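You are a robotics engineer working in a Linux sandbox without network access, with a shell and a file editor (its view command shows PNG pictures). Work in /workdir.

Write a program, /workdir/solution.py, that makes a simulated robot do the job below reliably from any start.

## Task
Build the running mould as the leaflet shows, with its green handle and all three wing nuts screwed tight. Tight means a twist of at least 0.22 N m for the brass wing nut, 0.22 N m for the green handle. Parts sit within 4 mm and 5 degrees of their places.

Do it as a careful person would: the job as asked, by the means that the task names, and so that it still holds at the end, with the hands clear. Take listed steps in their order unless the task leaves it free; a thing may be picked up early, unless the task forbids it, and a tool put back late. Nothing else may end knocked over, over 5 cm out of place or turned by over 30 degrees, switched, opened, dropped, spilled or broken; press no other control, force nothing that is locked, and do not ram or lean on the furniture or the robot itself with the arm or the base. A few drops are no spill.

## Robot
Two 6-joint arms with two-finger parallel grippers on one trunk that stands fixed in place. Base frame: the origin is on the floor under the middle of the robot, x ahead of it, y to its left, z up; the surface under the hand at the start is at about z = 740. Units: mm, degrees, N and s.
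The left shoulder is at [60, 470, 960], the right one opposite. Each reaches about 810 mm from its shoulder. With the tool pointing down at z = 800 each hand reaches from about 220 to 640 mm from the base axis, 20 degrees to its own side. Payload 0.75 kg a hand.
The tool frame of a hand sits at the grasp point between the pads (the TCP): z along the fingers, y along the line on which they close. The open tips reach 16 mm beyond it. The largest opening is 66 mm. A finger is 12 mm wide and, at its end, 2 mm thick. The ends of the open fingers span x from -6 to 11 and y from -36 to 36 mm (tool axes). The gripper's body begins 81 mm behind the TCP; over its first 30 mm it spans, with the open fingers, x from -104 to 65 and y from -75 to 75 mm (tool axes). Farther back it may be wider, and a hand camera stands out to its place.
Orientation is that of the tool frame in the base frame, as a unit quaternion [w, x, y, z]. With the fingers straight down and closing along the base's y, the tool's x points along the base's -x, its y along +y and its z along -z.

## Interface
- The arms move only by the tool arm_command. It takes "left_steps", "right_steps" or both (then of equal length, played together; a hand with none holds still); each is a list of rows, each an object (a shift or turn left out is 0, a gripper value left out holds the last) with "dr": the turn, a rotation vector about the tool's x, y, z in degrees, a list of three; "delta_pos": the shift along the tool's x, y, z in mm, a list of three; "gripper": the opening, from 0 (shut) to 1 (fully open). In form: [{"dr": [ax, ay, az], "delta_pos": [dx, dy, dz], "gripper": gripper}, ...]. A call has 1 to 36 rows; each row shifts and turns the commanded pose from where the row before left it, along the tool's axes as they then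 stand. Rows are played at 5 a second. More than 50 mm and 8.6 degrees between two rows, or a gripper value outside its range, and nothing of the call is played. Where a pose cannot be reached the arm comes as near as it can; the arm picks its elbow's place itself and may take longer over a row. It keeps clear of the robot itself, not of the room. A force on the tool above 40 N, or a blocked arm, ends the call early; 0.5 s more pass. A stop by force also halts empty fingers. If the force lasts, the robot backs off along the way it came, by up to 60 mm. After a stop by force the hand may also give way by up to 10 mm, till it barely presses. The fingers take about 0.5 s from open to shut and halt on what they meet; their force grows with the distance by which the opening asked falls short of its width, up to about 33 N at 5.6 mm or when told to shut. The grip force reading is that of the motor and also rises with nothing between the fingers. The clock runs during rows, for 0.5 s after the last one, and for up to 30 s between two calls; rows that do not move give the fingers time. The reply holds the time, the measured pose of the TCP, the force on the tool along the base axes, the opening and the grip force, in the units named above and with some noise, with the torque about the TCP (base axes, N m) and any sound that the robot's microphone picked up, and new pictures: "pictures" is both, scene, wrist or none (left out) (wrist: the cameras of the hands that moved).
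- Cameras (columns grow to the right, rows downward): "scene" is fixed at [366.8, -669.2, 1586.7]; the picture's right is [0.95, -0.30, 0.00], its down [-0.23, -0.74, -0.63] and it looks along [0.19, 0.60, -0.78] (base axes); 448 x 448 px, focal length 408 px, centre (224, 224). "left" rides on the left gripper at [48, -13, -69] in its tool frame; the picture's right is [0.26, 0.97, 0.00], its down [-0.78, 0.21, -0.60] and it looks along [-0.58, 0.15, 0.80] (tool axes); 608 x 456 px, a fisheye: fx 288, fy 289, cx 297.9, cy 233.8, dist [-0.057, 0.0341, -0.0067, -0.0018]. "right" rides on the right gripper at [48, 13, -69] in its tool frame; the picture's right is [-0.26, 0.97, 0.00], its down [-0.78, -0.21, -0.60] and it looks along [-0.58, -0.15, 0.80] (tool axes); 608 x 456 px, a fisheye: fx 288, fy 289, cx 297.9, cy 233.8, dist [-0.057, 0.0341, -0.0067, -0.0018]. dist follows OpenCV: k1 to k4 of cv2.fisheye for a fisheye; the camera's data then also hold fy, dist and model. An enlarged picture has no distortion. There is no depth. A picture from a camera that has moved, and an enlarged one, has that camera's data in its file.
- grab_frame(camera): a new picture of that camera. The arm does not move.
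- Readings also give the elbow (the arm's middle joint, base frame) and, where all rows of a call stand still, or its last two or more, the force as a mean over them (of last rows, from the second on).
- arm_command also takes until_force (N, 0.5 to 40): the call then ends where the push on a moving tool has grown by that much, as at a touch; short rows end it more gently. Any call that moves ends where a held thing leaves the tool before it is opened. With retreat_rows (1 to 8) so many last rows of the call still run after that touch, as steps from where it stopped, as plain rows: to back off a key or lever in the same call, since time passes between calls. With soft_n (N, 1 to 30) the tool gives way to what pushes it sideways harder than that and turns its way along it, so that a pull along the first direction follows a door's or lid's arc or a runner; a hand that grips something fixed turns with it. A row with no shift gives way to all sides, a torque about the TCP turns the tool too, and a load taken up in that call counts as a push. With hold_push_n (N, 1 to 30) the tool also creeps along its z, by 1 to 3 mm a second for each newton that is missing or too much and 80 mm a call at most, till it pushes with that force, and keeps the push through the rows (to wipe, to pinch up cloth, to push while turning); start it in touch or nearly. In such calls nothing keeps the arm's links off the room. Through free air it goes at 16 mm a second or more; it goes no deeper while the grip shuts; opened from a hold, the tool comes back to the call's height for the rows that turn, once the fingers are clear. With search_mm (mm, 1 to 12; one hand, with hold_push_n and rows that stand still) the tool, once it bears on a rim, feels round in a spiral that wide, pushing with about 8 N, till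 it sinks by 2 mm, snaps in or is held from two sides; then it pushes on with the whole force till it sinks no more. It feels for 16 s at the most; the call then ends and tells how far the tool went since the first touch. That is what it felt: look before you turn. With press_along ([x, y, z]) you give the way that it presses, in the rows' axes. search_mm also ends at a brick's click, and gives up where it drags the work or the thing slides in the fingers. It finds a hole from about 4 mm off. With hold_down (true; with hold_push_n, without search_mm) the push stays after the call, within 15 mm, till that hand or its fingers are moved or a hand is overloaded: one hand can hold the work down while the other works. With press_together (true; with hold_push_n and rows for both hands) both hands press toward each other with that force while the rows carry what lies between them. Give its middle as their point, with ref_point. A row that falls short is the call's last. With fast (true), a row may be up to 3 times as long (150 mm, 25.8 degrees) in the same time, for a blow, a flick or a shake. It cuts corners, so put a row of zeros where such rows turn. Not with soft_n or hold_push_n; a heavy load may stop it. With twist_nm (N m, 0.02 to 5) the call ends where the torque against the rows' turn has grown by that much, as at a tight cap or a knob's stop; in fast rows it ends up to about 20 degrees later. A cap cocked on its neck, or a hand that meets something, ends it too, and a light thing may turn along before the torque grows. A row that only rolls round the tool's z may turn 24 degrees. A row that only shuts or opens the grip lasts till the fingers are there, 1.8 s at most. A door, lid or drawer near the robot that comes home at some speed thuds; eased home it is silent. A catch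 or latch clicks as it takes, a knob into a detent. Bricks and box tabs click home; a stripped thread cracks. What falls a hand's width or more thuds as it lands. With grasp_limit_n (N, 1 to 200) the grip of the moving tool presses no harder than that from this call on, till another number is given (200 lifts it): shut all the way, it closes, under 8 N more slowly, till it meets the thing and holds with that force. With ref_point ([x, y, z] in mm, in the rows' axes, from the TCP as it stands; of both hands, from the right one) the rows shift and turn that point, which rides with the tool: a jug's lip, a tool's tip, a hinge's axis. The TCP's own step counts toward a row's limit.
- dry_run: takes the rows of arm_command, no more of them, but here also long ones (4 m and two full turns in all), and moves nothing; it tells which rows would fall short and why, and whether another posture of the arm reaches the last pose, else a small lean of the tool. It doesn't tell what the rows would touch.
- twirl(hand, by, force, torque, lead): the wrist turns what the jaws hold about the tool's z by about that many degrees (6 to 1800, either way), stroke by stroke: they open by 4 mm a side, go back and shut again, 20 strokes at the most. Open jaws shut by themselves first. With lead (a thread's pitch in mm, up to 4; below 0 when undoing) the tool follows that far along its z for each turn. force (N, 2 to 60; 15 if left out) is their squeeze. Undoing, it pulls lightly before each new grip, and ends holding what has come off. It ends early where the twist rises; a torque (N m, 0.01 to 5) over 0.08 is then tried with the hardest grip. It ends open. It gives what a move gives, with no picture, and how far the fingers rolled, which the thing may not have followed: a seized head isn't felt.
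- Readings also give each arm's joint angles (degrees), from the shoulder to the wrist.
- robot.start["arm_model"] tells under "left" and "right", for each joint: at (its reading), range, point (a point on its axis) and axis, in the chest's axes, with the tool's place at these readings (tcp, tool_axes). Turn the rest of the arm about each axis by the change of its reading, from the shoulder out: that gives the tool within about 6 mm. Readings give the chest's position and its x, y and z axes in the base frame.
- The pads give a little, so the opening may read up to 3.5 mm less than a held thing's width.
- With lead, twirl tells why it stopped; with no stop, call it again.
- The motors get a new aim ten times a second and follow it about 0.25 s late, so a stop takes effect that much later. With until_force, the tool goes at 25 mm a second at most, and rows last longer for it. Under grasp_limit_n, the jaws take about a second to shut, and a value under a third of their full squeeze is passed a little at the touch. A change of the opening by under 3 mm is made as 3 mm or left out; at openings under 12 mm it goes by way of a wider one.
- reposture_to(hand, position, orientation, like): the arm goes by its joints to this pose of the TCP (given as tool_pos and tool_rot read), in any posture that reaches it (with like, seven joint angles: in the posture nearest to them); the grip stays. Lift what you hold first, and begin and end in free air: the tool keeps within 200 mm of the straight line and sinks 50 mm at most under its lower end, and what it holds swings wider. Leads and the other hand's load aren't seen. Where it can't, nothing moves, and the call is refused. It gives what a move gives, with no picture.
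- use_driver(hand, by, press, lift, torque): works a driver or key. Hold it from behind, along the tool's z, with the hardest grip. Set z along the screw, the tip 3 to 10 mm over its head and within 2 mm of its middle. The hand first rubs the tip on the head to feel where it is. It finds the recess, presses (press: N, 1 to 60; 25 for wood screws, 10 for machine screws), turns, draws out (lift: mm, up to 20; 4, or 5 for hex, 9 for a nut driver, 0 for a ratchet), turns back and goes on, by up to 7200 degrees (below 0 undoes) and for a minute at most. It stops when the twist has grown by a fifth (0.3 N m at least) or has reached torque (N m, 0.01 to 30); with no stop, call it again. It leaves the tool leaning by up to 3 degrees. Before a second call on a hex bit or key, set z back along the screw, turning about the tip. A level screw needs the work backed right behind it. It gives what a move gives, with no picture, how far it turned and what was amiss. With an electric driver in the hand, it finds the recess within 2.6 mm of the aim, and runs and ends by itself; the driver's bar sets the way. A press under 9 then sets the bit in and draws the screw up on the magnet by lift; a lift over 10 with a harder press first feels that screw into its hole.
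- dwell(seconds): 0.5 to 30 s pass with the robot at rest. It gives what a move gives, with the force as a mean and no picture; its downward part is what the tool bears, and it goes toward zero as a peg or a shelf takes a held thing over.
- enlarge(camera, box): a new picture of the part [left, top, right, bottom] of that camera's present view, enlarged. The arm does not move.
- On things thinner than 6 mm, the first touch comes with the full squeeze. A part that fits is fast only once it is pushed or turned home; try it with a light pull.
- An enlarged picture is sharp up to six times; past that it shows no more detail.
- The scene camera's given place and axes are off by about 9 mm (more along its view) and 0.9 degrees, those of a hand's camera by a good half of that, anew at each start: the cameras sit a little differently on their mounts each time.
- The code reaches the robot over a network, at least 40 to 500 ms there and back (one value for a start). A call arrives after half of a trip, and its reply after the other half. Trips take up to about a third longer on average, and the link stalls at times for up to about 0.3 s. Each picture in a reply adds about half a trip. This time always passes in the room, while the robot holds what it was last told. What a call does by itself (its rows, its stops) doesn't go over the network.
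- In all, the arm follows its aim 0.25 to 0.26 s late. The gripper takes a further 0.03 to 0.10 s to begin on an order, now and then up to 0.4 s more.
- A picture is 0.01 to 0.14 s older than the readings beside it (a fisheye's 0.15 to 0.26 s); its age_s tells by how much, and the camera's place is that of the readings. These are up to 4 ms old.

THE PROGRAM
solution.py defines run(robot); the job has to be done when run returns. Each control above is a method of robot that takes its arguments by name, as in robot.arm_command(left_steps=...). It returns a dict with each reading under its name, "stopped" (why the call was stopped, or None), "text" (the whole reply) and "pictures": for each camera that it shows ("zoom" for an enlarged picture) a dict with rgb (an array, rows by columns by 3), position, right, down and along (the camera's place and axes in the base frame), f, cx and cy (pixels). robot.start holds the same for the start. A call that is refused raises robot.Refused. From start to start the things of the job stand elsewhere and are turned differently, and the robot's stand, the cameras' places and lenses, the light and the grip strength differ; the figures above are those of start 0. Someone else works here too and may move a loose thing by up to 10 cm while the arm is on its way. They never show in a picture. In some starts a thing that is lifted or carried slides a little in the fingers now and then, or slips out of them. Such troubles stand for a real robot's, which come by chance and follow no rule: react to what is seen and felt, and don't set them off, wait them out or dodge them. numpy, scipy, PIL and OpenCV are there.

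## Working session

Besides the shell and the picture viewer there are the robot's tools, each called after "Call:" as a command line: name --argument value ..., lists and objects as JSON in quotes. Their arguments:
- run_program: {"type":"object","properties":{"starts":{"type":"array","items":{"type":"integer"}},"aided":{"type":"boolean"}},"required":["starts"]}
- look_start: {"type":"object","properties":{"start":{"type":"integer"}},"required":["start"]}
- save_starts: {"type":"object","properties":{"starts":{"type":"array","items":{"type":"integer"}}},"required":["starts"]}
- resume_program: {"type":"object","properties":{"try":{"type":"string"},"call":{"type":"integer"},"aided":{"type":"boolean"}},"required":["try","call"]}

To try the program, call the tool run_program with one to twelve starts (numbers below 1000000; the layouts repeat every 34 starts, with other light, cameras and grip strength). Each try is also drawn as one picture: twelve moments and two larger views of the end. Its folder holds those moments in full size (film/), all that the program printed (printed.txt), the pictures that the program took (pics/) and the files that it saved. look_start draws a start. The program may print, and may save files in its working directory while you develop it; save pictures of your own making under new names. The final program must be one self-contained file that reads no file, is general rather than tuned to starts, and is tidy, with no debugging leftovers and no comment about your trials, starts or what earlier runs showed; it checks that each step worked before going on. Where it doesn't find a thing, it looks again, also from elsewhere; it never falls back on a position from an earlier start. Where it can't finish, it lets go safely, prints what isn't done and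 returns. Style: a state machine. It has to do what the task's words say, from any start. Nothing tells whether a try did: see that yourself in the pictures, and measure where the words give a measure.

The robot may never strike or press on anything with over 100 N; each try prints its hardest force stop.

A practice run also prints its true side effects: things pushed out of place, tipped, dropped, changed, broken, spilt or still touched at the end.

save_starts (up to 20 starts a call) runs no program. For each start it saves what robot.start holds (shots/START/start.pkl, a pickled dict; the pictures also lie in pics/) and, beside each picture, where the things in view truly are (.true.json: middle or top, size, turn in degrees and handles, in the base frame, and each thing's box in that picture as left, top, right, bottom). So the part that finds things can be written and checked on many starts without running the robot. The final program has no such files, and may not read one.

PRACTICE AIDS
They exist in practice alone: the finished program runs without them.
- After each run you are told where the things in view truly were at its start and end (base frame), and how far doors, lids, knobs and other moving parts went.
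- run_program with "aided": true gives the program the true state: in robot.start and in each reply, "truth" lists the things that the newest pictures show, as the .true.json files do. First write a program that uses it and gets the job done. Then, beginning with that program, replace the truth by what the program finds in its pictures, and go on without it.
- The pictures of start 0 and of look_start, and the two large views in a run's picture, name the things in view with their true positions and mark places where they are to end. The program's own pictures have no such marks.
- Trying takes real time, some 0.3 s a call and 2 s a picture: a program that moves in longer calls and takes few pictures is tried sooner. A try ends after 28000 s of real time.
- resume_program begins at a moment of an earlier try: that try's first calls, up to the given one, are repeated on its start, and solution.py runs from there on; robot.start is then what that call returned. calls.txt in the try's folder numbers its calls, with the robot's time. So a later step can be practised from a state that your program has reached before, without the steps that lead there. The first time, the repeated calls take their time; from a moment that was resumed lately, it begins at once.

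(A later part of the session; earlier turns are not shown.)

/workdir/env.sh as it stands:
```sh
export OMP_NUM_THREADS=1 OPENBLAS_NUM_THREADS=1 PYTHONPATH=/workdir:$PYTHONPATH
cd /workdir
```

```bash
. /workdir/env.sh; cd /workdir; wc -l src/*.py; ls
```

```text
    39 src/dev0.py
    54 src/dev1.py
    30 src/e2.py
    11 src/e3.py
    22 src/e4.py
    30 src/e5.py
    13 src/e6.py
     5 src/e7.py
     9 src/e8.py
     8 src/go.py
    45 src/kin0.py
   113 src/p1_geometry.py
   186 src/p2_shapes.py
   201 src/p3_vision.py
   282 src/p4_arms.py
   211 src/p5_motion.py
   192 src/p6_finding.py
   464 src/p7_planning.py
   297 src/p8_handling.py
   322 src/p9_building.py
   204 src/p9z_job.py
    75 src/vis0.py
    67 src/x0.py
    15 src/x1.py
    14 src/x2.py
    14 src/x3.py
    20 src/x4.py
     9 src/x5.py
    21 src/x6.py
    10 src/x7.py
    15 src/x8.py
  2998 total
armfit.py
ba_free.py
design.py
dimfit.py
dims.py
dv.py
ed.py
env.sh
fresh.sh
gt.py
jb.py
jd.py
jfit.py
jid.py
lib.py
mk.py
mont.py
pics
plot.py
rdet.sh
recal.py
runs
shots
solution.py
src
start0
sv.py
t1.py
t2.py
tall.sh
tdet.py
tg.py
tmp
top.py
topv.py
tsim.py
```

```bash
. /workdir/env.sh; cd /workdir; cat src/p1*.py src/p2*.py
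```

```text
"""Builds the running mould of the leaflet with two soft arms and their hand cameras.

The program calibrates both arms on the bench's texture, finds the parts by fitting their
shapes to the pictures, and then runs a state machine with one state for each step of the job.
Lengths are in mm and angles in degrees; poses are 4 x 4 matrices in the base frame.
"""
import collections
import copy
import enum
import functools
import itertools

import cv2
import numpy as np
from scipy.linalg import block_diag
from scipy.spatial import ConvexHull
from scipy.spatial.transform import Rotation

BENCH = 740.0
X, Y, Z = np.eye(3)


# ---------------------------------------------------------------- geometry

def rx(angle):
    c, s = np.cos(np.radians(angle)), np.sin(np.radians(angle))
    return np.array([[1, 0, 0], [0, c, -s], [0, s, c]])


def ry(angle):
    c, s = np.cos(np.radians(angle)), np.sin(np.radians(angle))
    return np.array([[c, 0, s], [0, 1, 0], [-s, 0, c]])


def rz(angle):
    c, s = np.cos(np.radians(angle)), np.sin(np.radians(angle))
    return np.array([[c, -s, 0], [s, c, 0], [0, 0, 1]])


def rmat(vector):
    return cv2.Rodrigues(np.radians(np.asarray(vector, float)))[0]


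def rvec(R):
    return np.degrees(Rotation.from_matrix(R[:3, :3]).as_rotvec())


def pose(R=None, p=None):
    T = np.eye(4)
    if R is not None:
        T[:3, :3] = R
    if p is not None:
        T[:3, 3] = p
    return T


def inv(T):
    return pose(T[:3, :3].T, -T[:3, :3].T @ T[:3, 3])


def apply(T, points):
    return np.asarray(points) @ T[:3, :3].T + T[:3, 3]


def shifted(T, by):
    T = T.copy()
    T[..., :3, 3] += by
    return T


def turned(T, R, about):
    return pose(R @ T[:3, :3], about + R @ (T[:3, 3] - about))


def blend(A, B, share):
    turn = rmat(share * rvec(B[:3, :3] @ A[:3, :3].T))
    return pose(turn @ A[:3, :3], A[:3, 3] + share * (B[:3, 3] - A[:3, 3]))


def norm(v):
    return np.linalg.norm(v, axis=-1)


def unit(v):
    v = np.asarray(v, float)
    return v / np.maximum(norm(v)[..., None], 1e-12)


def angle_between(a, b):
    return float(np.degrees(np.arccos(np.clip(unit(a) @ unit(b), -1, 1))))


def azimuth(v):
    return float(np.degrees(np.arctan2(v[1], v[0])))


def gap(A, B):
    """Distance and angle between two poses."""
    return float(norm(A[:3, 3] - B[:3, 3])), float(norm(rvec(A[:3, :3] @ B[:3, :3].T)))


def swing(a, b):
    """The least rotation that turns direction a into b."""
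    return rmat(unit(np.cross(a, b)) * angle_between(a, b))


def frame(z, y, p):
    """The pose at p with this z axis and its y axis nearest to y."""
    z = unit(z)
    x = unit(np.cross(y, z))
    return pose(np.array([x, np.cross(z, x), z]).T, p)


# ---------------------------------------------------------------- shapes

class Shape:
    """Convex solids, for hiding and for collisions, and the edges that a camera sees of them."""

    def __init__(self):
        self.hulls, self.edges, self.lathes = [], [], []

    def solid(self, corners):
        self.hulls.append(np.asarray(corners, float))
        return self

    def line(self, points, closed=False):
        points = np.asarray(points, float)
        self.edges += list(zip(points, np.roll(points, -1, 0)))[:None if closed else -1]
        return self

    def prism(self, axis, span, outline, pieces=None, sharp=None):
        """An outline drawn out along an axis; a hollow outline needs its convex pieces."""
        ends = [np.insert(np.array(outline, float), axis, at, 1) for at in span]
        self.line(ends[0], True).line(ends[1], True)
        self.edges += [(ends[0][i], ends[1][i]) for i in sharp or range(len(outline))]
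        for piece in pieces or [outline]:
            self.solid(np.vstack([np.insert(np.array(piece, float), axis, at, 1) for at in span]))
        return self

    def box(self, x, y, z):
        return self.prism(2, z, rectangle(x, y))

    def block(self, x, y, z):
        return self.solid(list(itertools.product(x, y, z)))

    def ring(self, x, y, z, radius):
        return self.line(circle(radius, 20, z) + [x, y, 0], True)

    def lathe(self, x, y, profile, count=24):
        """A convex turned body about a vertical axis, from its (radius, height) profile."""
        self.lathes.append(np.vstack([circle(radius, count, z) for radius, z in profile]) + [x, y, 0])
        return self.solid(np.vstack([circle(radius, count // 2, z) for radius, z in profile]) + [x, y, 0])

    def stud(self, x, y, foot, top):
        return self.lathe(x, y, [(STUD, foot), (STUD, top)], 16)

    def done(self, spacing=6.0):
        planes, skin = [], []
        for corners in self.hulls:
            hull = ConvexHull(corners)
            planes.append(np.unique(hull.equations.round(5), axis=0))
            skin.append(corners[hull.vertices])
            for i, j in {tuple(sorted(e)) for t in hull.simplices for e in itertools.combinations(t, 2)}:
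                count = int(norm(corners[i] - corners[j]) / spacing) + 2
                skin.append(np.linspace(corners[i], corners[j], count)[1:-1])
        self.planes = np.vstack(planes).astype(np.float32)
        self.first = np.cumsum([0] + [len(p) for p in planes[:-1]])
        skin = np.vstack(skin)
        self.skin = skin[np.unique((skin / (0.6 * spacing)).round(), axis=0, return_index=True)[1]]
        self.corners = np.vstack(self.hulls)
        self.centre = (self.corners.min(0) + self.corners.max(0)) / 2
        self.half = self.corners.max(0) - self.centre
        self.radius = norm(self.corners - self.centre).max()
        self.edges = np.array(self.edges).reshape(-1, 2, 3)
        return self

    def distance(self, points):
        """How far points lie outside at the least; below 0 inside."""
        heights = self.planes[:, :3] @ points.T.astype(np.float32) + self.planes[:, 3:]
        return np.maximum.reduceat(heights, self.first).min(0)

    def hides(self, eye, points, grow=-0.2):
        """Which points the shape, grown by so much, hides from the eye."""
        outside = (self.planes[:, :3] @ eye + self.planes[:, 3] - grow).astype(np.float32)[:, None]
        rate = self.planes[:, :3] @ (points - eye).T.astype(np.float32)
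        rate[np.abs(rate) < 1e-6] = 1e-6
        at = -outside / rate
        enter = np.maximum.reduceat(np.where(rate < 0, at, 0), self.first)
        leave = np.minimum.reduceat(np.where(rate > 0, at, 1), self.first)
        return (np.maximum(enter, 0) < np.minimum(leave, 1)).any(0)

    def contours(self, eye):
        """The edges, with the outlines that the turned bodies show to this eye."""
        found = [self.edges]
        for points in self.lathes:
            towards = unit(points.mean(0) - eye)
            local = (points - eye) @ frame(towards, np.eye(3)[np.abs(towards).argmin()], eye)[:3, :3]
            rim = points[cv2.convexHull((local[:, :2] / local[:, 2:]).astype(np.float32), returnPoints=False)[:, 0]]
            found.append(np.stack([rim, np.roll(rim, -1, 0)], 1))
        return np.vstack(found)


def rectangle(a, b):
    return [(a[0], b[0]), (a[1], b[0]), (a[1], b[1]), (a[0], b[1])]


def circle(radius, count, z=0.0):
    turn = np.arange(count) * 2 * np.pi / count
    return np.stack([radius * np.cos(turn), radius * np.sin(turn), np.full(count, z)], 1)


STUD = 3.7
CENTRE_STUD, STOCK_STUD = np.array([0.0, 8.0]), np.array([0.0, 140.0])
LOW_STUD, HIGH_STUD = np.array([-110.0, 0.0]), np.array([110.0, 0.0])
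ARCH = [(0, 17), (1, 20.5), (4, 21.6), (7, 20.4), (9, 21.5), (11, 25.1), (15, 26.4), (18, 25.9), (27, 30.1),
        (37, 33.1), (47, 34.6), (60, 35.1)]


def arch(first, last, drop):
    half = [(along * (last - first) / 120, height - drop) for along, height in ARCH]
    return [(first + a, b) for a, b in half] + [(last - a, b) for a, b in half[-2::-1]]


def arch_pieces(curve, near, far, foot, top):
    return [rectangle((near, curve[0][0]), (foot, top)), rectangle((curve[-1][0], far), (foot, top)),
            rectangle((near, far), (curve[11][1], top)),
            [curve[2], curve[5], curve[9], (curve[9][0], top), (near, top)],
            [curve[-3], curve[-6], curve[-10], (curve[-10][0], top), (far, top)]]


def slipper_shape():
    shape = Shape().box((-130, 130), (-25, 25), (0, 17.6)).stud(*CENTRE_STUD, 17.6, 78.9)
    for side, top in ((-1, 71.8), (1, 83.8)):
        shape.box((110 * side - 15.8, 110 * side + 15.8), (-19.8, 19.8), (17.6, top)).stud(110 * side, 0, top, top + 19)
        shape.prism(1, (-22, 22), [(9.7 * side, 17.6), (34 * side, 17.6), (22.2 * side, 39.5), (9.7 * side, 39.5)])
    return shape.done()


def stock_shape():
    curve = arch(23, 143, 0)
    outline = [(143, 0), (167, 0), (167, 70), (-54, 70), (-54, 0), (-34, 0), (-34, 18), (18, 18), (18, 0), (23, 0)]
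    pieces = arch_pieces(curve, 18, 167, 0, 70) + [rectangle((-54, -34), (0, 70)), rectangle((-54, 23), (18, 70))]
    return Shape().prism(0, (-9, 9), outline + curve, pieces, range(10)).ring(0, 0, 70, 4.4).stud(0, 132, 70, 102.7).done()


def template_shape():
    curve = arch(23.2, 141, 3.1)
    outline = [(141, 2), (157, 2), (157, 70), (20, 70), (20, 2), (23.2, 2)]
    shape = Shape().prism(0, (9.5, 11.5), outline + curve, arch_pieces(curve, 20, 157, 2, 72), range(6))
    shape.box((-11.5, 11.5), (-20, 157), (70, 72)).box((-11.5, -9.5), (20, 157), (56, 70))
    for y, z in itertools.product((0, 132), (70, 72)):
        shape.ring(0, y, z, 5)
    return shape.done()


def brace_shape():
    return Shape().box((-103, 103), (-12, 12), (0, 11.6)).ring(-89, 0, 11.6, 5.1).ring(89, 0, 11.6, 5.1).done()


def nut_shape():
    shape = Shape().lathe(0, 0, [(8, 0), (6.6, 9.1)])
    shape.ring(0, 0, 0, 8).ring(0, 0, 0, 4.4).ring(0, 0, 9.1, 6.6).ring(0, 0, 9.1, 4.4)
    wing = [(7.6, 1.2), (12.1, 2), (19.1, 9), (20.6, 15.1), (18.1, 19.2), (13, 18.7), (6.3, 9.3)]
    for side in (-1, 1):
        shape.prism(1, (-1.7, 1.7), [(side * x, z) for x, z in wing])
    return shape.done(4)


def handle_shape():
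    knob = [(11, 16), (16, 23), (17.7, 28), (18, 33), (17.7, 38), (16.3, 41.5), (13, 44)]
    return Shape().lathe(0, 0, [(11.5, 0), (11.5, 8), (11, 16)]).lathe(0, 0, knob).ring(0, 0, 8, 11.5).done()


def rest_shape():
    return Shape().box((-30, 30), (-97.5, 97.5), (0, 9.5)).box((-8, 8), (-77.3, 77.3), (9.5, 82)).done()


def leaflet_shape():
    face = [(-210, -96.5, 0), (210, -96.5, 0), (210, 29, 267), (-210, 29, 267)]
    return Shape().line(face, True).solid(face + [(-210, 96.5, 0), (210, 96.5, 0)]).done(12)


@functools.cache
def hand_shape(width, whole=True):
    """A gripper opened so many mm, or only its fingers, in the tool frame."""
    shape = Shape()
    levels = [(16, (-2.3, 8.3), (0, 2)), (-35, (-21, 20), (4.3, 22)), (-55, (-29, 30), (6, 26.5)), (-74, (-21, 21), (6, 26.5))]
    for side in (-1, 1):
        shape.solid([(x, side * (width / 2 + y), z) for z, xs, ys in levels for x in xs for y in ys])
    if whole:
        shape.block((-37, 33), (-78, 78), (-104, -74)).block((40, 68), (-32, 32), (-100, -66))
        shape.block((-117, 45), (-28, 28), (-150, -96))
    return shape.done(5)


SHAPES = dict(slipper=slipper_shape(), stock=stock_shape(), template=template_shape(), brace=brace_shape(),
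              nut=nut_shape(), handle=handle_shape(), rest=rest_shape(), leaflet=leaflet_shape())
```

```bash
. /workdir/env.sh; cd /workdir; cat src/p3*.py src/p4*.py
```

```text
# ---------------------------------------------------------------- pictures and fitting

class Body:
    """A shape at a pose; once it is mounted, it moves with its base."""

    def __init__(self, name, shape, T):
        self.name, self.shape, self.base, self.seat = name, shape, None, T

    @property
    def T(self):
        return self.seat if self.base is None else self.base.T @ self.seat

    @T.setter
    def T(self, T):
        self.seat = T if self.base is None else inv(self.base.T) @ T

    def mount(self, base):
        T, self.base = self.T, base
        self.T = T

    @property
    def centre(self):
        return apply(self.T, self.shape.centre)

    def at(self, T):
        return Body(self.name, self.shape, T)


class View:
    """A picture, the pose of its camera, and the parts of the robot that may be in its way."""

    def __init__(self, picture, T, blinds=()):
        self.rgb, self.T, self.blinds = picture['rgb'], T, list(blinds)
        self.focal = np.array([picture['f'], picture.get('fy', picture['f'])])
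        self.middle = np.array([picture['cx'], picture['cy']]) - 0.5
        self.lens = picture.get('dist')
        self.size = np.array(self.rgb.shape[1::-1])
        self.cache = {}

    @property
    def centre(self):
        return self.T[:3, 3]

    def _stretch(self, angle):
        k, a = self.lens, np.minimum(angle * angle, 1.8)
        return 1 + a * (k[0] + a * (k[1] + a * (k[2] + a * k[3])))

    def project(self, points):
        local = (points - self.T[:3, 3]) @ self.T[:3, :3]
        if self.lens is None:
            return local[..., :2] / np.maximum(local[..., 2:], 1e-3) * self.focal + self.middle
        off = np.maximum(norm(local[..., :2]), 1e-9)
        angle = np.arctan2(off, local[..., 2])
        return local[..., :2] * (angle * self._stretch(angle) / off)[..., None] * self.focal + self.middle

    def rays(self, pixels):
        flat = (pixels - self.middle) / self.focal
        if self.lens is None:
            local = unit(np.concatenate([flat, np.ones_like(flat[..., :1])], -1))
        else:
            angle = off = np.maximum(norm(flat), 1e-9)[..., None]
            for _ in range(5):
                angle = off / self._stretch(angle)
            local = np.concatenate([flat / off * np.sin(angle), np.cos(angle)], -1)
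        return local @ self.T[:3, :3].T

    def ground(self, pixels, z=BENCH):
        rays = self.rays(pixels)
        return self.centre + rays * (z - self.centre[2]) / np.minimum(rays[..., 2:], -1e-3)

    def shows(self, pixels, margin=3):
        inside = ((pixels >= margin) & (pixels < self.size - 1 - margin)).all(-1)
        if self.lens is not None:
            inside &= norm(pixels - self.middle) < IMAGE_CIRCLE - margin
        return inside

    def sees(self, points, bodies=()):
        """Which points lie in the picture with none of these bodies or the robot before them."""
        seen = self.shows(self.project(points))
        for body, grow in [(b, -0.2) for b in bodies] + [(b, 0.8) for b in self.blinds]:
            towards = body.centre - self.centre
            along = np.clip((points - self.centre) @ towards / norm(points - self.centre) ** 2, 0, 1)
            near = seen & (norm((points - self.centre) * along[:, None] - towards) < body.shape.radius + 2)
            if near.any():
                back = inv(body.T)
                seen[near] = ~body.shape.hides(apply(back, self.centre), apply(back, points[near]), grow)
        return seen

    def smooth(self):
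        if 'smooth' not in self.cache:
            self.cache['smooth'] = cv2.GaussianBlur(np.sqrt(self.rgb.astype(np.float32) + 8), (0, 0), 0.7)
        return self.cache['smooth']


IMAGE_CIRCLE = 292


def sample(image, pixels):
    """The image between its pixels; pixels has two leading axes."""
    return cv2.remap(image, pixels.astype(np.float32), None, cv2.INTER_LINEAR, borderMode=cv2.BORDER_REPLICATE)


def edge_points(view, body, bodies, spacing):
    """Points so many pixels apart on the body's visible edges: their edge, share along it and place."""
    edges = body.shape.contours(apply(inv(body.T), view.centre))
    whole = np.flatnonzero(np.isfinite(edges).all((1, 2)))
    ends = apply(body.T, edges[whole])
    lengths = norm(np.diff(unit(ends - view.centre), axis=1))[:, 0] * view.focal[0]
    run = np.concatenate([[0], np.cumsum(lengths)])
    at = np.arange(spacing / 2, run[-1], spacing)
    index = np.searchsorted(run, at) - 1
    share = (at - run[index]) / lengths[index]
    points = ends[index, 0] + share[:, None] * (ends[index, 1] - ends[index, 0])
    seen = view.sees(points, bodies)
    return whole[index[seen]], share[seen], edges[whole[index[seen]]]


class Edges:
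    """The steps of colour that a picture shows across a body's edges, up to reach pixels off."""

    def __init__(self, view, body, bodies, reach, spacing=5.0):
        self.view, self.body = view, body
        self.index, self.share, ends = edge_points(view, body, bodies, spacing)
        self.points = ends[:, 0] + self.share[:, None] * (ends[:, 1] - ends[:, 0])
        if not len(ends):
            return
        self.pixels = view.project(apply(body.T, self.points))
        along = unit(view.project(apply(body.T, self.points + 0.1 * unit(ends[:, 1] - ends[:, 0]))) - self.pixels)
        self.across = along[:, ::-1] * [1, -1]
        offsets = np.arange(-reach - 2, reach + 3)
        line = self.pixels[:, None] + self.across[:, None] * offsets[:, None]
        profile = sum(sample(view.smooth(), line + k * along[:, None]) for k in (-1.5, 0, 1.5)) / 3
        step = norm(profile[:, 2:] - profile[:, :-2])
        left, mid, right = step[:, :-2], step[:, 1:-1], step[:, 2:]
        peak = (mid >= left) & (mid > right) & view.shows(line[:, 2:-2])
        strength = np.where(peak, np.clip((mid - 0.22) / 0.6, 0, 1), 0)
        place = offsets[2:-2] + 0.5 * (right - left) / np.maximum(2 * mid - left - right, 1e-6)
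        best = np.argsort(-np.where(peak, mid, 0), 1)[:, :4]
        self.strength = np.take_along_axis(strength, best, 1)
        self.offset = np.take_along_axis(np.where(peak, place, 0), best, 1)

    def misses(self, width):
        """For each point: how far it lies from its likeliest step, and that step's weight."""
        moved = ((self.view.project(apply(self.body.T, self.points)) - self.pixels) * self.across).sum(1)
        miss = moved[:, None] - self.offset
        weight = self.strength / (1 + (miss / width) ** 2) ** 2
        best = weight.argmax(1)[:, None]
        return np.take_along_axis(miss, best, 1)[:, 0], np.take_along_axis(weight, best, 1)[:, 0]

    def slopes(self):
        """The points in the room, and how their misses grow as they move along its axes."""
        points = apply(self.body.T, self.points)
        pixels = self.view.project(points + 0.01 * np.vstack([np.zeros(3), np.eye(3)])[:, None])
        return points, ((pixels[1:] - pixels[0]) * self.across).sum(-1).T / 0.01


def nudge(thing, step):
    thing.T = shifted(turned(thing.T, rmat(step[3:]), thing.centre), step[:3])


def slack(shifts, turns, axes=np.eye(3), pivot=np.zeros(3)):
    """The weight of a guess that may be off by so much along and about these axes, at a pivot so far from its middle."""
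    carry = np.eye(6)
    carry[:3, 3:] = np.radians(np.cross(np.eye(3), pivot)).T
    return carry.T @ block_diag(*(axes @ np.diag(np.ones(3) / np.square(off)) @ axes.T for off in (shifts, turns))) @ carry


def fit(views, loose, fixed=(), reaches=(8, 4, 2), spacing=5.0):
    """Moves bodies till their edges lie on those in the pictures; loose maps each to its slack.

    Returns for each body the share of its edge points that found an edge, and their number.
    """
    bodies = sorted(loose, key=lambda body: body.base is None)
    seats = [body.seat for body in bodies]
    slot = {body: slice(6 * i, 6 * i + 6) for i, body in enumerate(bodies)}
    prior = block_diag(*(loose[body] for body in bodies))
    for reach in reaches:
        found = [Edges(view, body, bodies + list(fixed), reach, spacing) for view in views for body in bodies]
        found = [edges for edges in found if len(edges.points)]
        for width in (0.7 * reach, 0.45 * reach, 0.35 * reach):
            guesses = [body.at(body.T @ inv(body.seat) @ seat) for body, seat in zip(bodies, seats)]
            drift = np.concatenate([np.r_[b.centre - g.centre, rvec(b.T[:3, :3] @ g.T[:3, :3].T)] for b, g in zip(bodies, guesses)])
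            H, g = prior, prior @ drift
            for edges in found:
                miss, weight = edges.misses(width)
                points, slopes = edges.slopes()
                J = np.zeros((len(miss), len(prior)))
                for body in {edges.body, edges.body.base} & set(bodies):
                    J[:, slot[body]] = np.hstack([slopes, np.radians(np.cross(points - body.centre, slopes))])
                weight = weight / (0.7 + 0.3 * reach) ** 2
                H, g = H + J.T @ (J * weight[:, None]), g + J.T @ (weight * miss)
            step = -np.linalg.solve(H, g)
            for body in bodies:
                nudge(body, step[slot[body]])
    result = {}
    for body in bodies:
        weights = np.concatenate([edges.misses(1.5)[1] for edges in found if edges.body is body] + [[]])
        result[body] = float(weights.sum() / max(len(weights), 1)), len(weights)
    return result


# ---------------------------------------------------------------- arms

LIMITS = np.array([[-170, 170], [-100, 69.5], [4, 172], [-172, 172], [5, 124], [-172, 172]], float)
FRICTION, LOAD_FRICTION = np.array([0.26, 0.13, 0.13, 0.08, 0.07, 0.29]), 0.48
SOFTNESS = np.array([0, 0.107, 0.099, 0.4, 0.29, 0])
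MASSES = dict(slipper=0.22, stock=0.12, template=0.1, brace=0.04, nut=0.015, handle=0.02)
ERROR_SIZES = np.array([2.5] * 6 + [1.5, 1.5, 3, 0.5, 0.5] + [5] * 3 + [0.5] * 3)
UPPER_ARM, FOREARM, HAND = np.array([59.55, 0, 300]), 300.0, 199.7
OPEN, TIP, PAD_X = 66.0, 16.0, 3.0


def picture_pose(picture):
    axes = np.array([picture['right'], picture['down'], picture['along']]).T
    return pose(Rotation.from_matrix(axes).as_matrix(), picture['position'])


class Arm:
    """An arm's readings, what it was told, and the errors that lie between its readings and the room."""

    def __init__(self, name, start):
        self.name, self.side = name, 1 if name == 'right' else -1
        self.shoulder = np.array([60.0, -470 * self.side, 960])
        self.errors = np.zeros(len(ERROR_SIZES))
        self.picture = start['pictures'][name]
        self.mount = inv(self.reported(start)) @ picture_pose(self.picture)
        self.read(start)
        self.opening, self.adrift, self.push = OPEN, True, 0.0
        self.load = self.hold = self.grasp = self.sureness = self.illusion = None
        self.told(self.aim_for(self.q))

    def reported(self, reply):
        w, x, y, z = reply[self.name + '_tool_rot']
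        return pose(Rotation.from_quat([x, y, z, w]).as_matrix(), reply[self.name + '_tool_pos'])

    def read(self, reply):
        self.q = self.fused(np.delete(np.array(reply[self.name + '_joint angles'], float), 2), self.reported(reply))
        self.width, self.twist = reply[self.name + '_width'], -reply[self.name + '_wrist_torque'][2]

    def fused(self, q, T):
        """Joint angles that agree best with these angles and this reported pose."""
        axes, points, reached = self.chain(q)
        J = np.vstack([np.radians(np.cross(axes, reached[:3, 3] - points)).T, axes.T])
        miss = np.r_[T[:3, 3] - reached[:3, 3], rvec(T[:3, :3] @ reached[:3, :3].T)]
        weight = np.repeat([0.1, 0.035], 3) ** -2.0
        return q + np.linalg.solve(J.T @ (J * weight[:, None]) + np.eye(6) / 0.03 ** 2, J.T @ (weight * miss))

    def chain(self, q):
        """The joints' axes, a point on each, and the tool's pose, as the robot reckons them."""
        waist = rz(self.side * q[0])
        elbow = self.shoulder + waist @ ry(q[1]) @ UPPER_ARM
        forearm = waist @ ry(q[1] + q[2])
        wrist = elbow + forearm[:, 2] * FOREARM
        rolled = forearm @ rz(self.side * q[3])
        R = rolled @ ry(q[4]) @ rz(self.side * q[5])
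        axes = [self.side * Z, waist[:, 1], waist[:, 1], self.side * forearm[:, 2], rolled[:, 1], self.side * R[:, 2]]
        return np.array(axes), np.array([self.shoulder] * 2 + [elbow] + [wrist] * 3), pose(R, wrist + R[:, 2] * HAND)

    def aim_for(self, q, way=0):
        """The aim that brings the soft joints to a posture against weight and friction, each moving this way."""
        axes, points, T = self.chain(q)
        weights = [(0.81, points[2], 2), (1.09, points[3], 3), (0.95, apply(T, [-27, 0, -80]), 6),
                   (-self.push / 9.81, apply(T, TIP * Z), 6)]
        if self.load:
            weights.append((MASSES[self.load.name], apply(T @ self.hold, self.load.shape.centre), 6))
        sag = SOFTNESS * sum(mass * (np.cross(place - points, 9.81e-3 * Z) * axes).sum(1) * (np.arange(6) < joints)
                             for mass, place, joints in weights)
        return q + sag + way * (FRICTION + LOAD_FRICTION * np.abs(sag))

    def told(self, aim):
        self.aim, self.sent = aim, self.chain(aim)[2]

    def row(self, aim):
        """The row that takes the arm's aim there; what the robot rounds off is made up in the next."""
        step = inv(self.sent) @ self.chain(aim)[2]
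        moving = np.r_[[(aim != self.aim)[:5].any()] * 5, (aim != self.aim).any()]
        shift, turn = np.split(np.r_[step[:3, 3].round(1), rvec(step).round(2)] * moving, 2)
        self.aim, self.sent = aim, self.sent @ pose(rmat(turn), shift)
        return dict(delta_pos=shift.tolist(), dr=turn.tolist(), gripper=self.opening / OPEN)

    def base(self):
        tilt = rmat([*self.errors[9:11], 0])
        return pose(tilt, self.shoulder + self.errors[6:9] - tilt @ self.shoulder)

    def tool(self, q=None):
        """Where the tool truly is at these readings."""
        return self.base() @ self.chain((self.q if q is None else q) + self.errors[:6])[2]

    def eye(self):
        """The camera's true pose in the tool frame."""
        return pose(rmat(self.errors[14:]), self.errors[11:14]) @ self.mount

    def camera(self, q=None):
        return self.tool(q) @ self.eye()

    def postures(self, poses):
        """The readings at which the tool truly has these poses; nan where it cannot get."""
        poses = inv(self.base()) @ poses
        wrist = poses[..., :3, 3] - HAND * poses[..., :3, 2] - self.shoulder
        waist, out, upper = np.arctan2(wrist[..., 1], wrist[..., 0]), norm(wrist[..., :2]), norm(UPPER_ARM)
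        cosine = (norm(wrist) ** 2 - upper ** 2 - FOREARM ** 2) / (2 * upper * FOREARM)
        bend = np.arccos(np.where(np.abs(cosine) <= 1, cosine, np.nan))
        lean = np.arctan2(out, wrist[..., 2]) - np.arctan2(FOREARM * np.sin(bend), upper + FOREARM * np.cos(bend))
        cw, sw, cp, sp = np.cos(waist), np.sin(waist), np.cos(lean + bend), np.sin(lean + bend)
        forearm = np.stack([cw * cp, sw * cp, -sp, -sw, cw, 0 * cw, cw * sp, sw * sp, cp], -1).reshape(cw.shape + (3, 3))
        M, kink = forearm @ poses[..., :3, :3], np.arctan2(UPPER_ARM[0], UPPER_ARM[2])
        q = np.stack([self.side * waist, lean - kink, bend + kink, self.side * np.arctan2(M[..., 1, 2], M[..., 0, 2]),
                      np.arccos(np.clip(M[..., 2, 2], -1, 1)), self.side * np.arctan2(M[..., 2, 1], -M[..., 2, 0])], -1)
        q = (np.degrees(q) - self.errors[:6] + 180) % 360 - 180
        return np.where(((q > LIMITS[:, 0]) & (q < LIMITS[:, 1])).all(-1)[..., None], q, np.nan)

    def spared(self, goal):
        """A posture with the tool at the goal's place that spares the shoulder a small move, in which it would jerk."""
        stuck = self.q[1] - goal[1]
        if abs(stuck) > 0.5:
            return goal
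        axes, points, T = self.chain(goal)
        J = np.vstack([np.radians(np.cross(axes, T[:3, 3] - points)).T, 1.2 * axes.T])
        return goal + np.insert(np.linalg.lstsq(np.delete(J, 1, 1), -stuck * J[:, 1], rcond=None)[0], 1, stuck)

    def effort(self, a, b):
        """How many rows at full speed lie between two postures."""
        poses = [self.chain(q)[2] for q in np.linspace(a, b, 4)]
        return 3 * max(max(np.array(gap(A, B)) / [43, 7.4]) for A, B in zip(poses, poses[1:]))

    def bridge(self, a, b):
        """The aims that lead from aim a to aim b in steps that a row can take."""
        if (a[:5] == b[:5]).all():
            short = abs(a[5] - b[5]) < 23
        else:
            short = (np.array(gap(self.chain(a)[2], self.chain(b)[2])) < [49, 8.4]).all() and np.abs(a - b).max() < 25
        return [b] if short else self.bridge(a, (a + b) / 2) + self.bridge((a + b) / 2, b)

    def raised(self, q, rise):
        """A posture like q with the hand about so much higher."""
        lean = np.degrees(rise / max(norm((self.chain(q)[1][3] - self.shoulder)[:2]), 250))
        return np.clip(q + [0, -lean, 0, 0, lean * np.cos(np.radians(q[3])), 0], LIMITS[:, 0], LIMITS[:, 1])

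    def hand(self, T=None, width=None, whole=True):
        shape = hand_shape(round(self.width if width is None else width), whole)
        return Body(self.name, shape, self.tool() if T is None else T)

    def limbs(self, q=None):
        """Points along the arm, each the middle of a ball of radius LIMB."""
        points, T = self.chain((self.q if q is None else q) + self.errors[:6])[1:]
        return apply(self.base(), np.vstack([np.linspace(points[1], points[2], 7), np.linspace(points[2], points[3], 9)[1:],
                                             points[3] + 40 * T[:3, 2]]))


LIMB = 42.0


# ---------------------------------------------------------------- calibration on the bench's texture

MAP_STEP, MAP_CORNER, MAP_SIZE = 1.25, np.array([150.0, -800.0]), (600, 1280)


def disc(size):
    return cv2.getStructuringElement(cv2.MORPH_ELLIPSE, (size, size))


def bench_pixels(view):
    """The picture's log brightness, and where it shows the bare bench."""
    red, green, blue = np.moveaxis(np.log(cv2.GaussianBlur(view.rgb.astype(np.float32), (0, 0), 0.8) + 4), 2, 0)
    teal, cool = (green + blue) / 2 - red, blue - green
    core = (teal > 0.3) & (green > 3.55) & (cool > -0.2)
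    if core.sum() < 500:
        return red, np.zeros_like(core)
    usual_teal, usual_cool = np.median(teal[core]), np.median(cool[core])
    core = (teal > 0.4 * usual_teal) & (green > 3.55) & (cool > usual_cool - 0.25)
    bench = cv2.morphologyEx(cv2.morphologyEx(core.astype(np.uint8), cv2.MORPH_OPEN, disc(3)), cv2.MORPH_CLOSE, disc(11))
    other = ((teal < -0.1) | (cool < usual_cool - 0.35) | (green < 3.4)).astype(np.uint8)
    return red, cv2.erode(bench & ~cv2.morphologyEx(other, cv2.MORPH_OPEN, disc(2)), disc(7)) > 0


def bench_map(view):
    """The bench's fine texture as this view shows it from above, and where it shows it."""
    cells = (np.moveaxis(np.mgrid[:MAP_SIZE[0]:4, :MAP_SIZE[1]:4], 0, 2) + 1.5) * MAP_STEP + MAP_CORNER
    points = np.insert(cells, 2, BENCH, 2)
    blur = norm(points - view.centre) ** 2 / (view.centre[2] - BENCH) / view.focal[0]
    coarse = np.dstack([view.project(points), blur]).astype(np.float32)
    fine = cv2.resize(coarse, MAP_SIZE[::-1], interpolation=cv2.INTER_LINEAR)
    brightness, bench = bench_pixels(view)
    shown = cv2.remap(bench.astype(np.float32), fine[..., :2].copy(), None, cv2.INTER_NEAREST) * (fine[..., 2] < 3.2)
    texture = sample(np.ascontiguousarray(brightness), fine[..., :2]) * shown
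    near, wide = (cv2.GaussianBlur(texture, (0, 0), s) / (cv2.GaussianBlur(shown, (0, 0), s) + 1e-4) for s in (1, 7))
    return (near - wide) * shown, shown


def matching_spots(first, second, reach, half=14, stride=22):
    """Pairs of places on two maps of the bench that show the same spot."""
    size, rim = 2 * half + 1, half + reach
    usable = (cv2.blur(first[1], (size, size)) > 0.93) & (cv2.blur(second[1], (size, size)) > (0.93 if reach < 10 else 0.5))
    pairs = []
    for i, j in np.argwhere(usable[rim:-rim:stride, rim:-rim:stride]) * stride + rim:
        likeness = cv2.matchTemplate(second[0][i - rim:i + rim + 1, j - rim:j + rim + 1],
                                     first[0][i - half:i + half + 1, j - half:j + half + 1], cv2.TM_CCOEFF_NORMED)
        a, b = np.unravel_index(likeness.argmax(), likeness.shape)
        if not 0.6 < likeness[a, b] < 0.9999 or min(a, b) == 0 or max(a, b) == 2 * reach:
            continue
        c = likeness[a - 1:a + 2, b - 1:b + 2]
        twist = (c[2, 2] + c[0, 0] - c[2, 0] - c[0, 2]) / 4
        bend = -np.array([[c[2, 1] + c[0, 1] - 2 * c[1, 1], twist], [twist, c[1, 2] + c[1, 0] - 2 * c[1, 1]]])
        if np.linalg.eigvalsh(bend)[0] > 0.015:
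            shift = np.linalg.solve(bend, [c[2, 1] - c[0, 1], c[1, 2] - c[1, 0]]) / 2 + [a - reach, b - reach]
            pairs.append([[i, j], shift + [i, j]])
    if len(pairs) < 8:
        return None
    pairs = np.array(pairs) * MAP_STEP + MAP_CORNER
    agree = cv2.findHomography(pairs[:, 0], pairs[:, 1], cv2.RANSAC, 1.0 if reach < 10 else 2.0)[1].ravel() > 0
    return np.insert(pairs[agree], 2, BENCH, 2) if agree.sum() >= 8 else None


def ground_slopes(view, pixels):
    """Where pixels lie on the bench, and how these places move with the view's six degrees of freedom."""
    points = view.ground(pixels)
    ray = points - view.centre
    moves = np.concatenate([np.broadcast_to(np.eye(3), (len(ray), 3, 3)), np.radians(np.cross(np.eye(3), ray[:, None]))], 1)
    return points[:, :2], (moves[..., :2] - moves[..., 2:] * (ray[:, :2] / ray[:, 2:])[:, None]).transpose(0, 2, 1)


def difference(A, B):
    return np.r_[A[:3, 3] - B[:3, 3], rvec(A[:3, :3] @ B[:3, :3].T)]


def adjust(arms, views, matches, width):
    """One step of the bundle adjustment of the views' poses and the arms' errors; returns the misses."""
    count, first = len(ERROR_SIZES), 6 * len(views)
    H, g, misses = np.zeros((first + 2 * count,) * 2), np.zeros(first + 2 * count), []

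    def add(slots, J, miss, weight):
        H[np.ix_(slots, slots)] += J.T @ (J * weight[:, None])
        g[slots] += J.T @ (weight * miss)

    for i, j, *pixels in matches:
        (here, A), (there, B) = ground_slopes(views[i], pixels[0]), ground_slopes(views[j], pixels[1])
        misses.append(norm(here - there))
        add(np.r_[6 * i:6 * i + 6, 6 * j:6 * j + 6], np.concatenate([A, -B], 2).reshape(-1, 12), (here - there).ravel(),
            np.repeat(2 / (1 + (misses[-1] / width) ** 2), 2))
    for k, arm in enumerate(arms):
        slots, errors = first + count * k + np.arange(count), arm.errors
        add(slots, np.eye(count), errors, ERROR_SIZES ** -2.0)
        for i, view in enumerate(views):
            if view.arm is arm:
                expected, slopes = arm.camera(view.q), []
                for step in 0.01 * np.eye(count):
                    arm.errors = errors + step
                    slopes.append(difference(expected, arm.camera(view.q)) / 0.01)
                arm.errors, miss = errors, difference(view.T, expected) / VIEW_SLACK
                add(np.r_[6 * i:6 * i + 6, slots], np.hstack([np.eye(6), np.transpose(slopes)]) / VIEW_SLACK[:, None], miss,
                    np.full(6, 1 / (1 + miss @ miss / 100)))
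    step = -np.linalg.solve(H, g)
    for i, view in enumerate(views):
        nudge(view, step[6 * i:6 * i + 6])
    for k, arm in enumerate(arms):
        arm.errors = arm.errors + step[first + count * k:][:count]
    return np.concatenate(misses)


VIEW_SLACK = np.repeat([0.3, 0.08], 3)


def calibrate(arms, views):
    """Finds the arms' errors from the bench's texture; tells whether the views then agree."""
    for reach in (52, 36, 12, 4):
        maps = [bench_map(view) for view in views]
        shown = np.array([m[1][::16, ::16].ravel() for m in maps])
        overlap = shown @ shown.T * (1 - np.eye(len(views)))
        across = overlap * [[a.arm is not b.arm for a in views] for b in views]
        pairs = {tuple(sorted((i, j))) for table, most in ((overlap, 5), (across, 2))
                 for i, row in enumerate(table) for j in np.argsort(-row)[:most] if row[j] > 20}
        spots = {(i, j): matching_spots(maps[i], maps[j], reach) for i, j in pairs}
        matches = [(i, j, views[i].project(s[:, 0]), views[j].project(s[:, 1])) for (i, j), s in spots.items() if s is not None]
        if not matches:
            return False
        for width in (reach, reach / 2, reach / 4, 2, 1):
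            misses = adjust(arms, views, matches, width)
    for view in views:
        view.blinds = [view.arm.hand(view.T @ inv(view.arm.eye()), view.width, False)]
    linked = {k for match in matches for k in match[:2]}
    return np.median(misses) < 0.5 and len(linked) > 0.7 * len(views)
```

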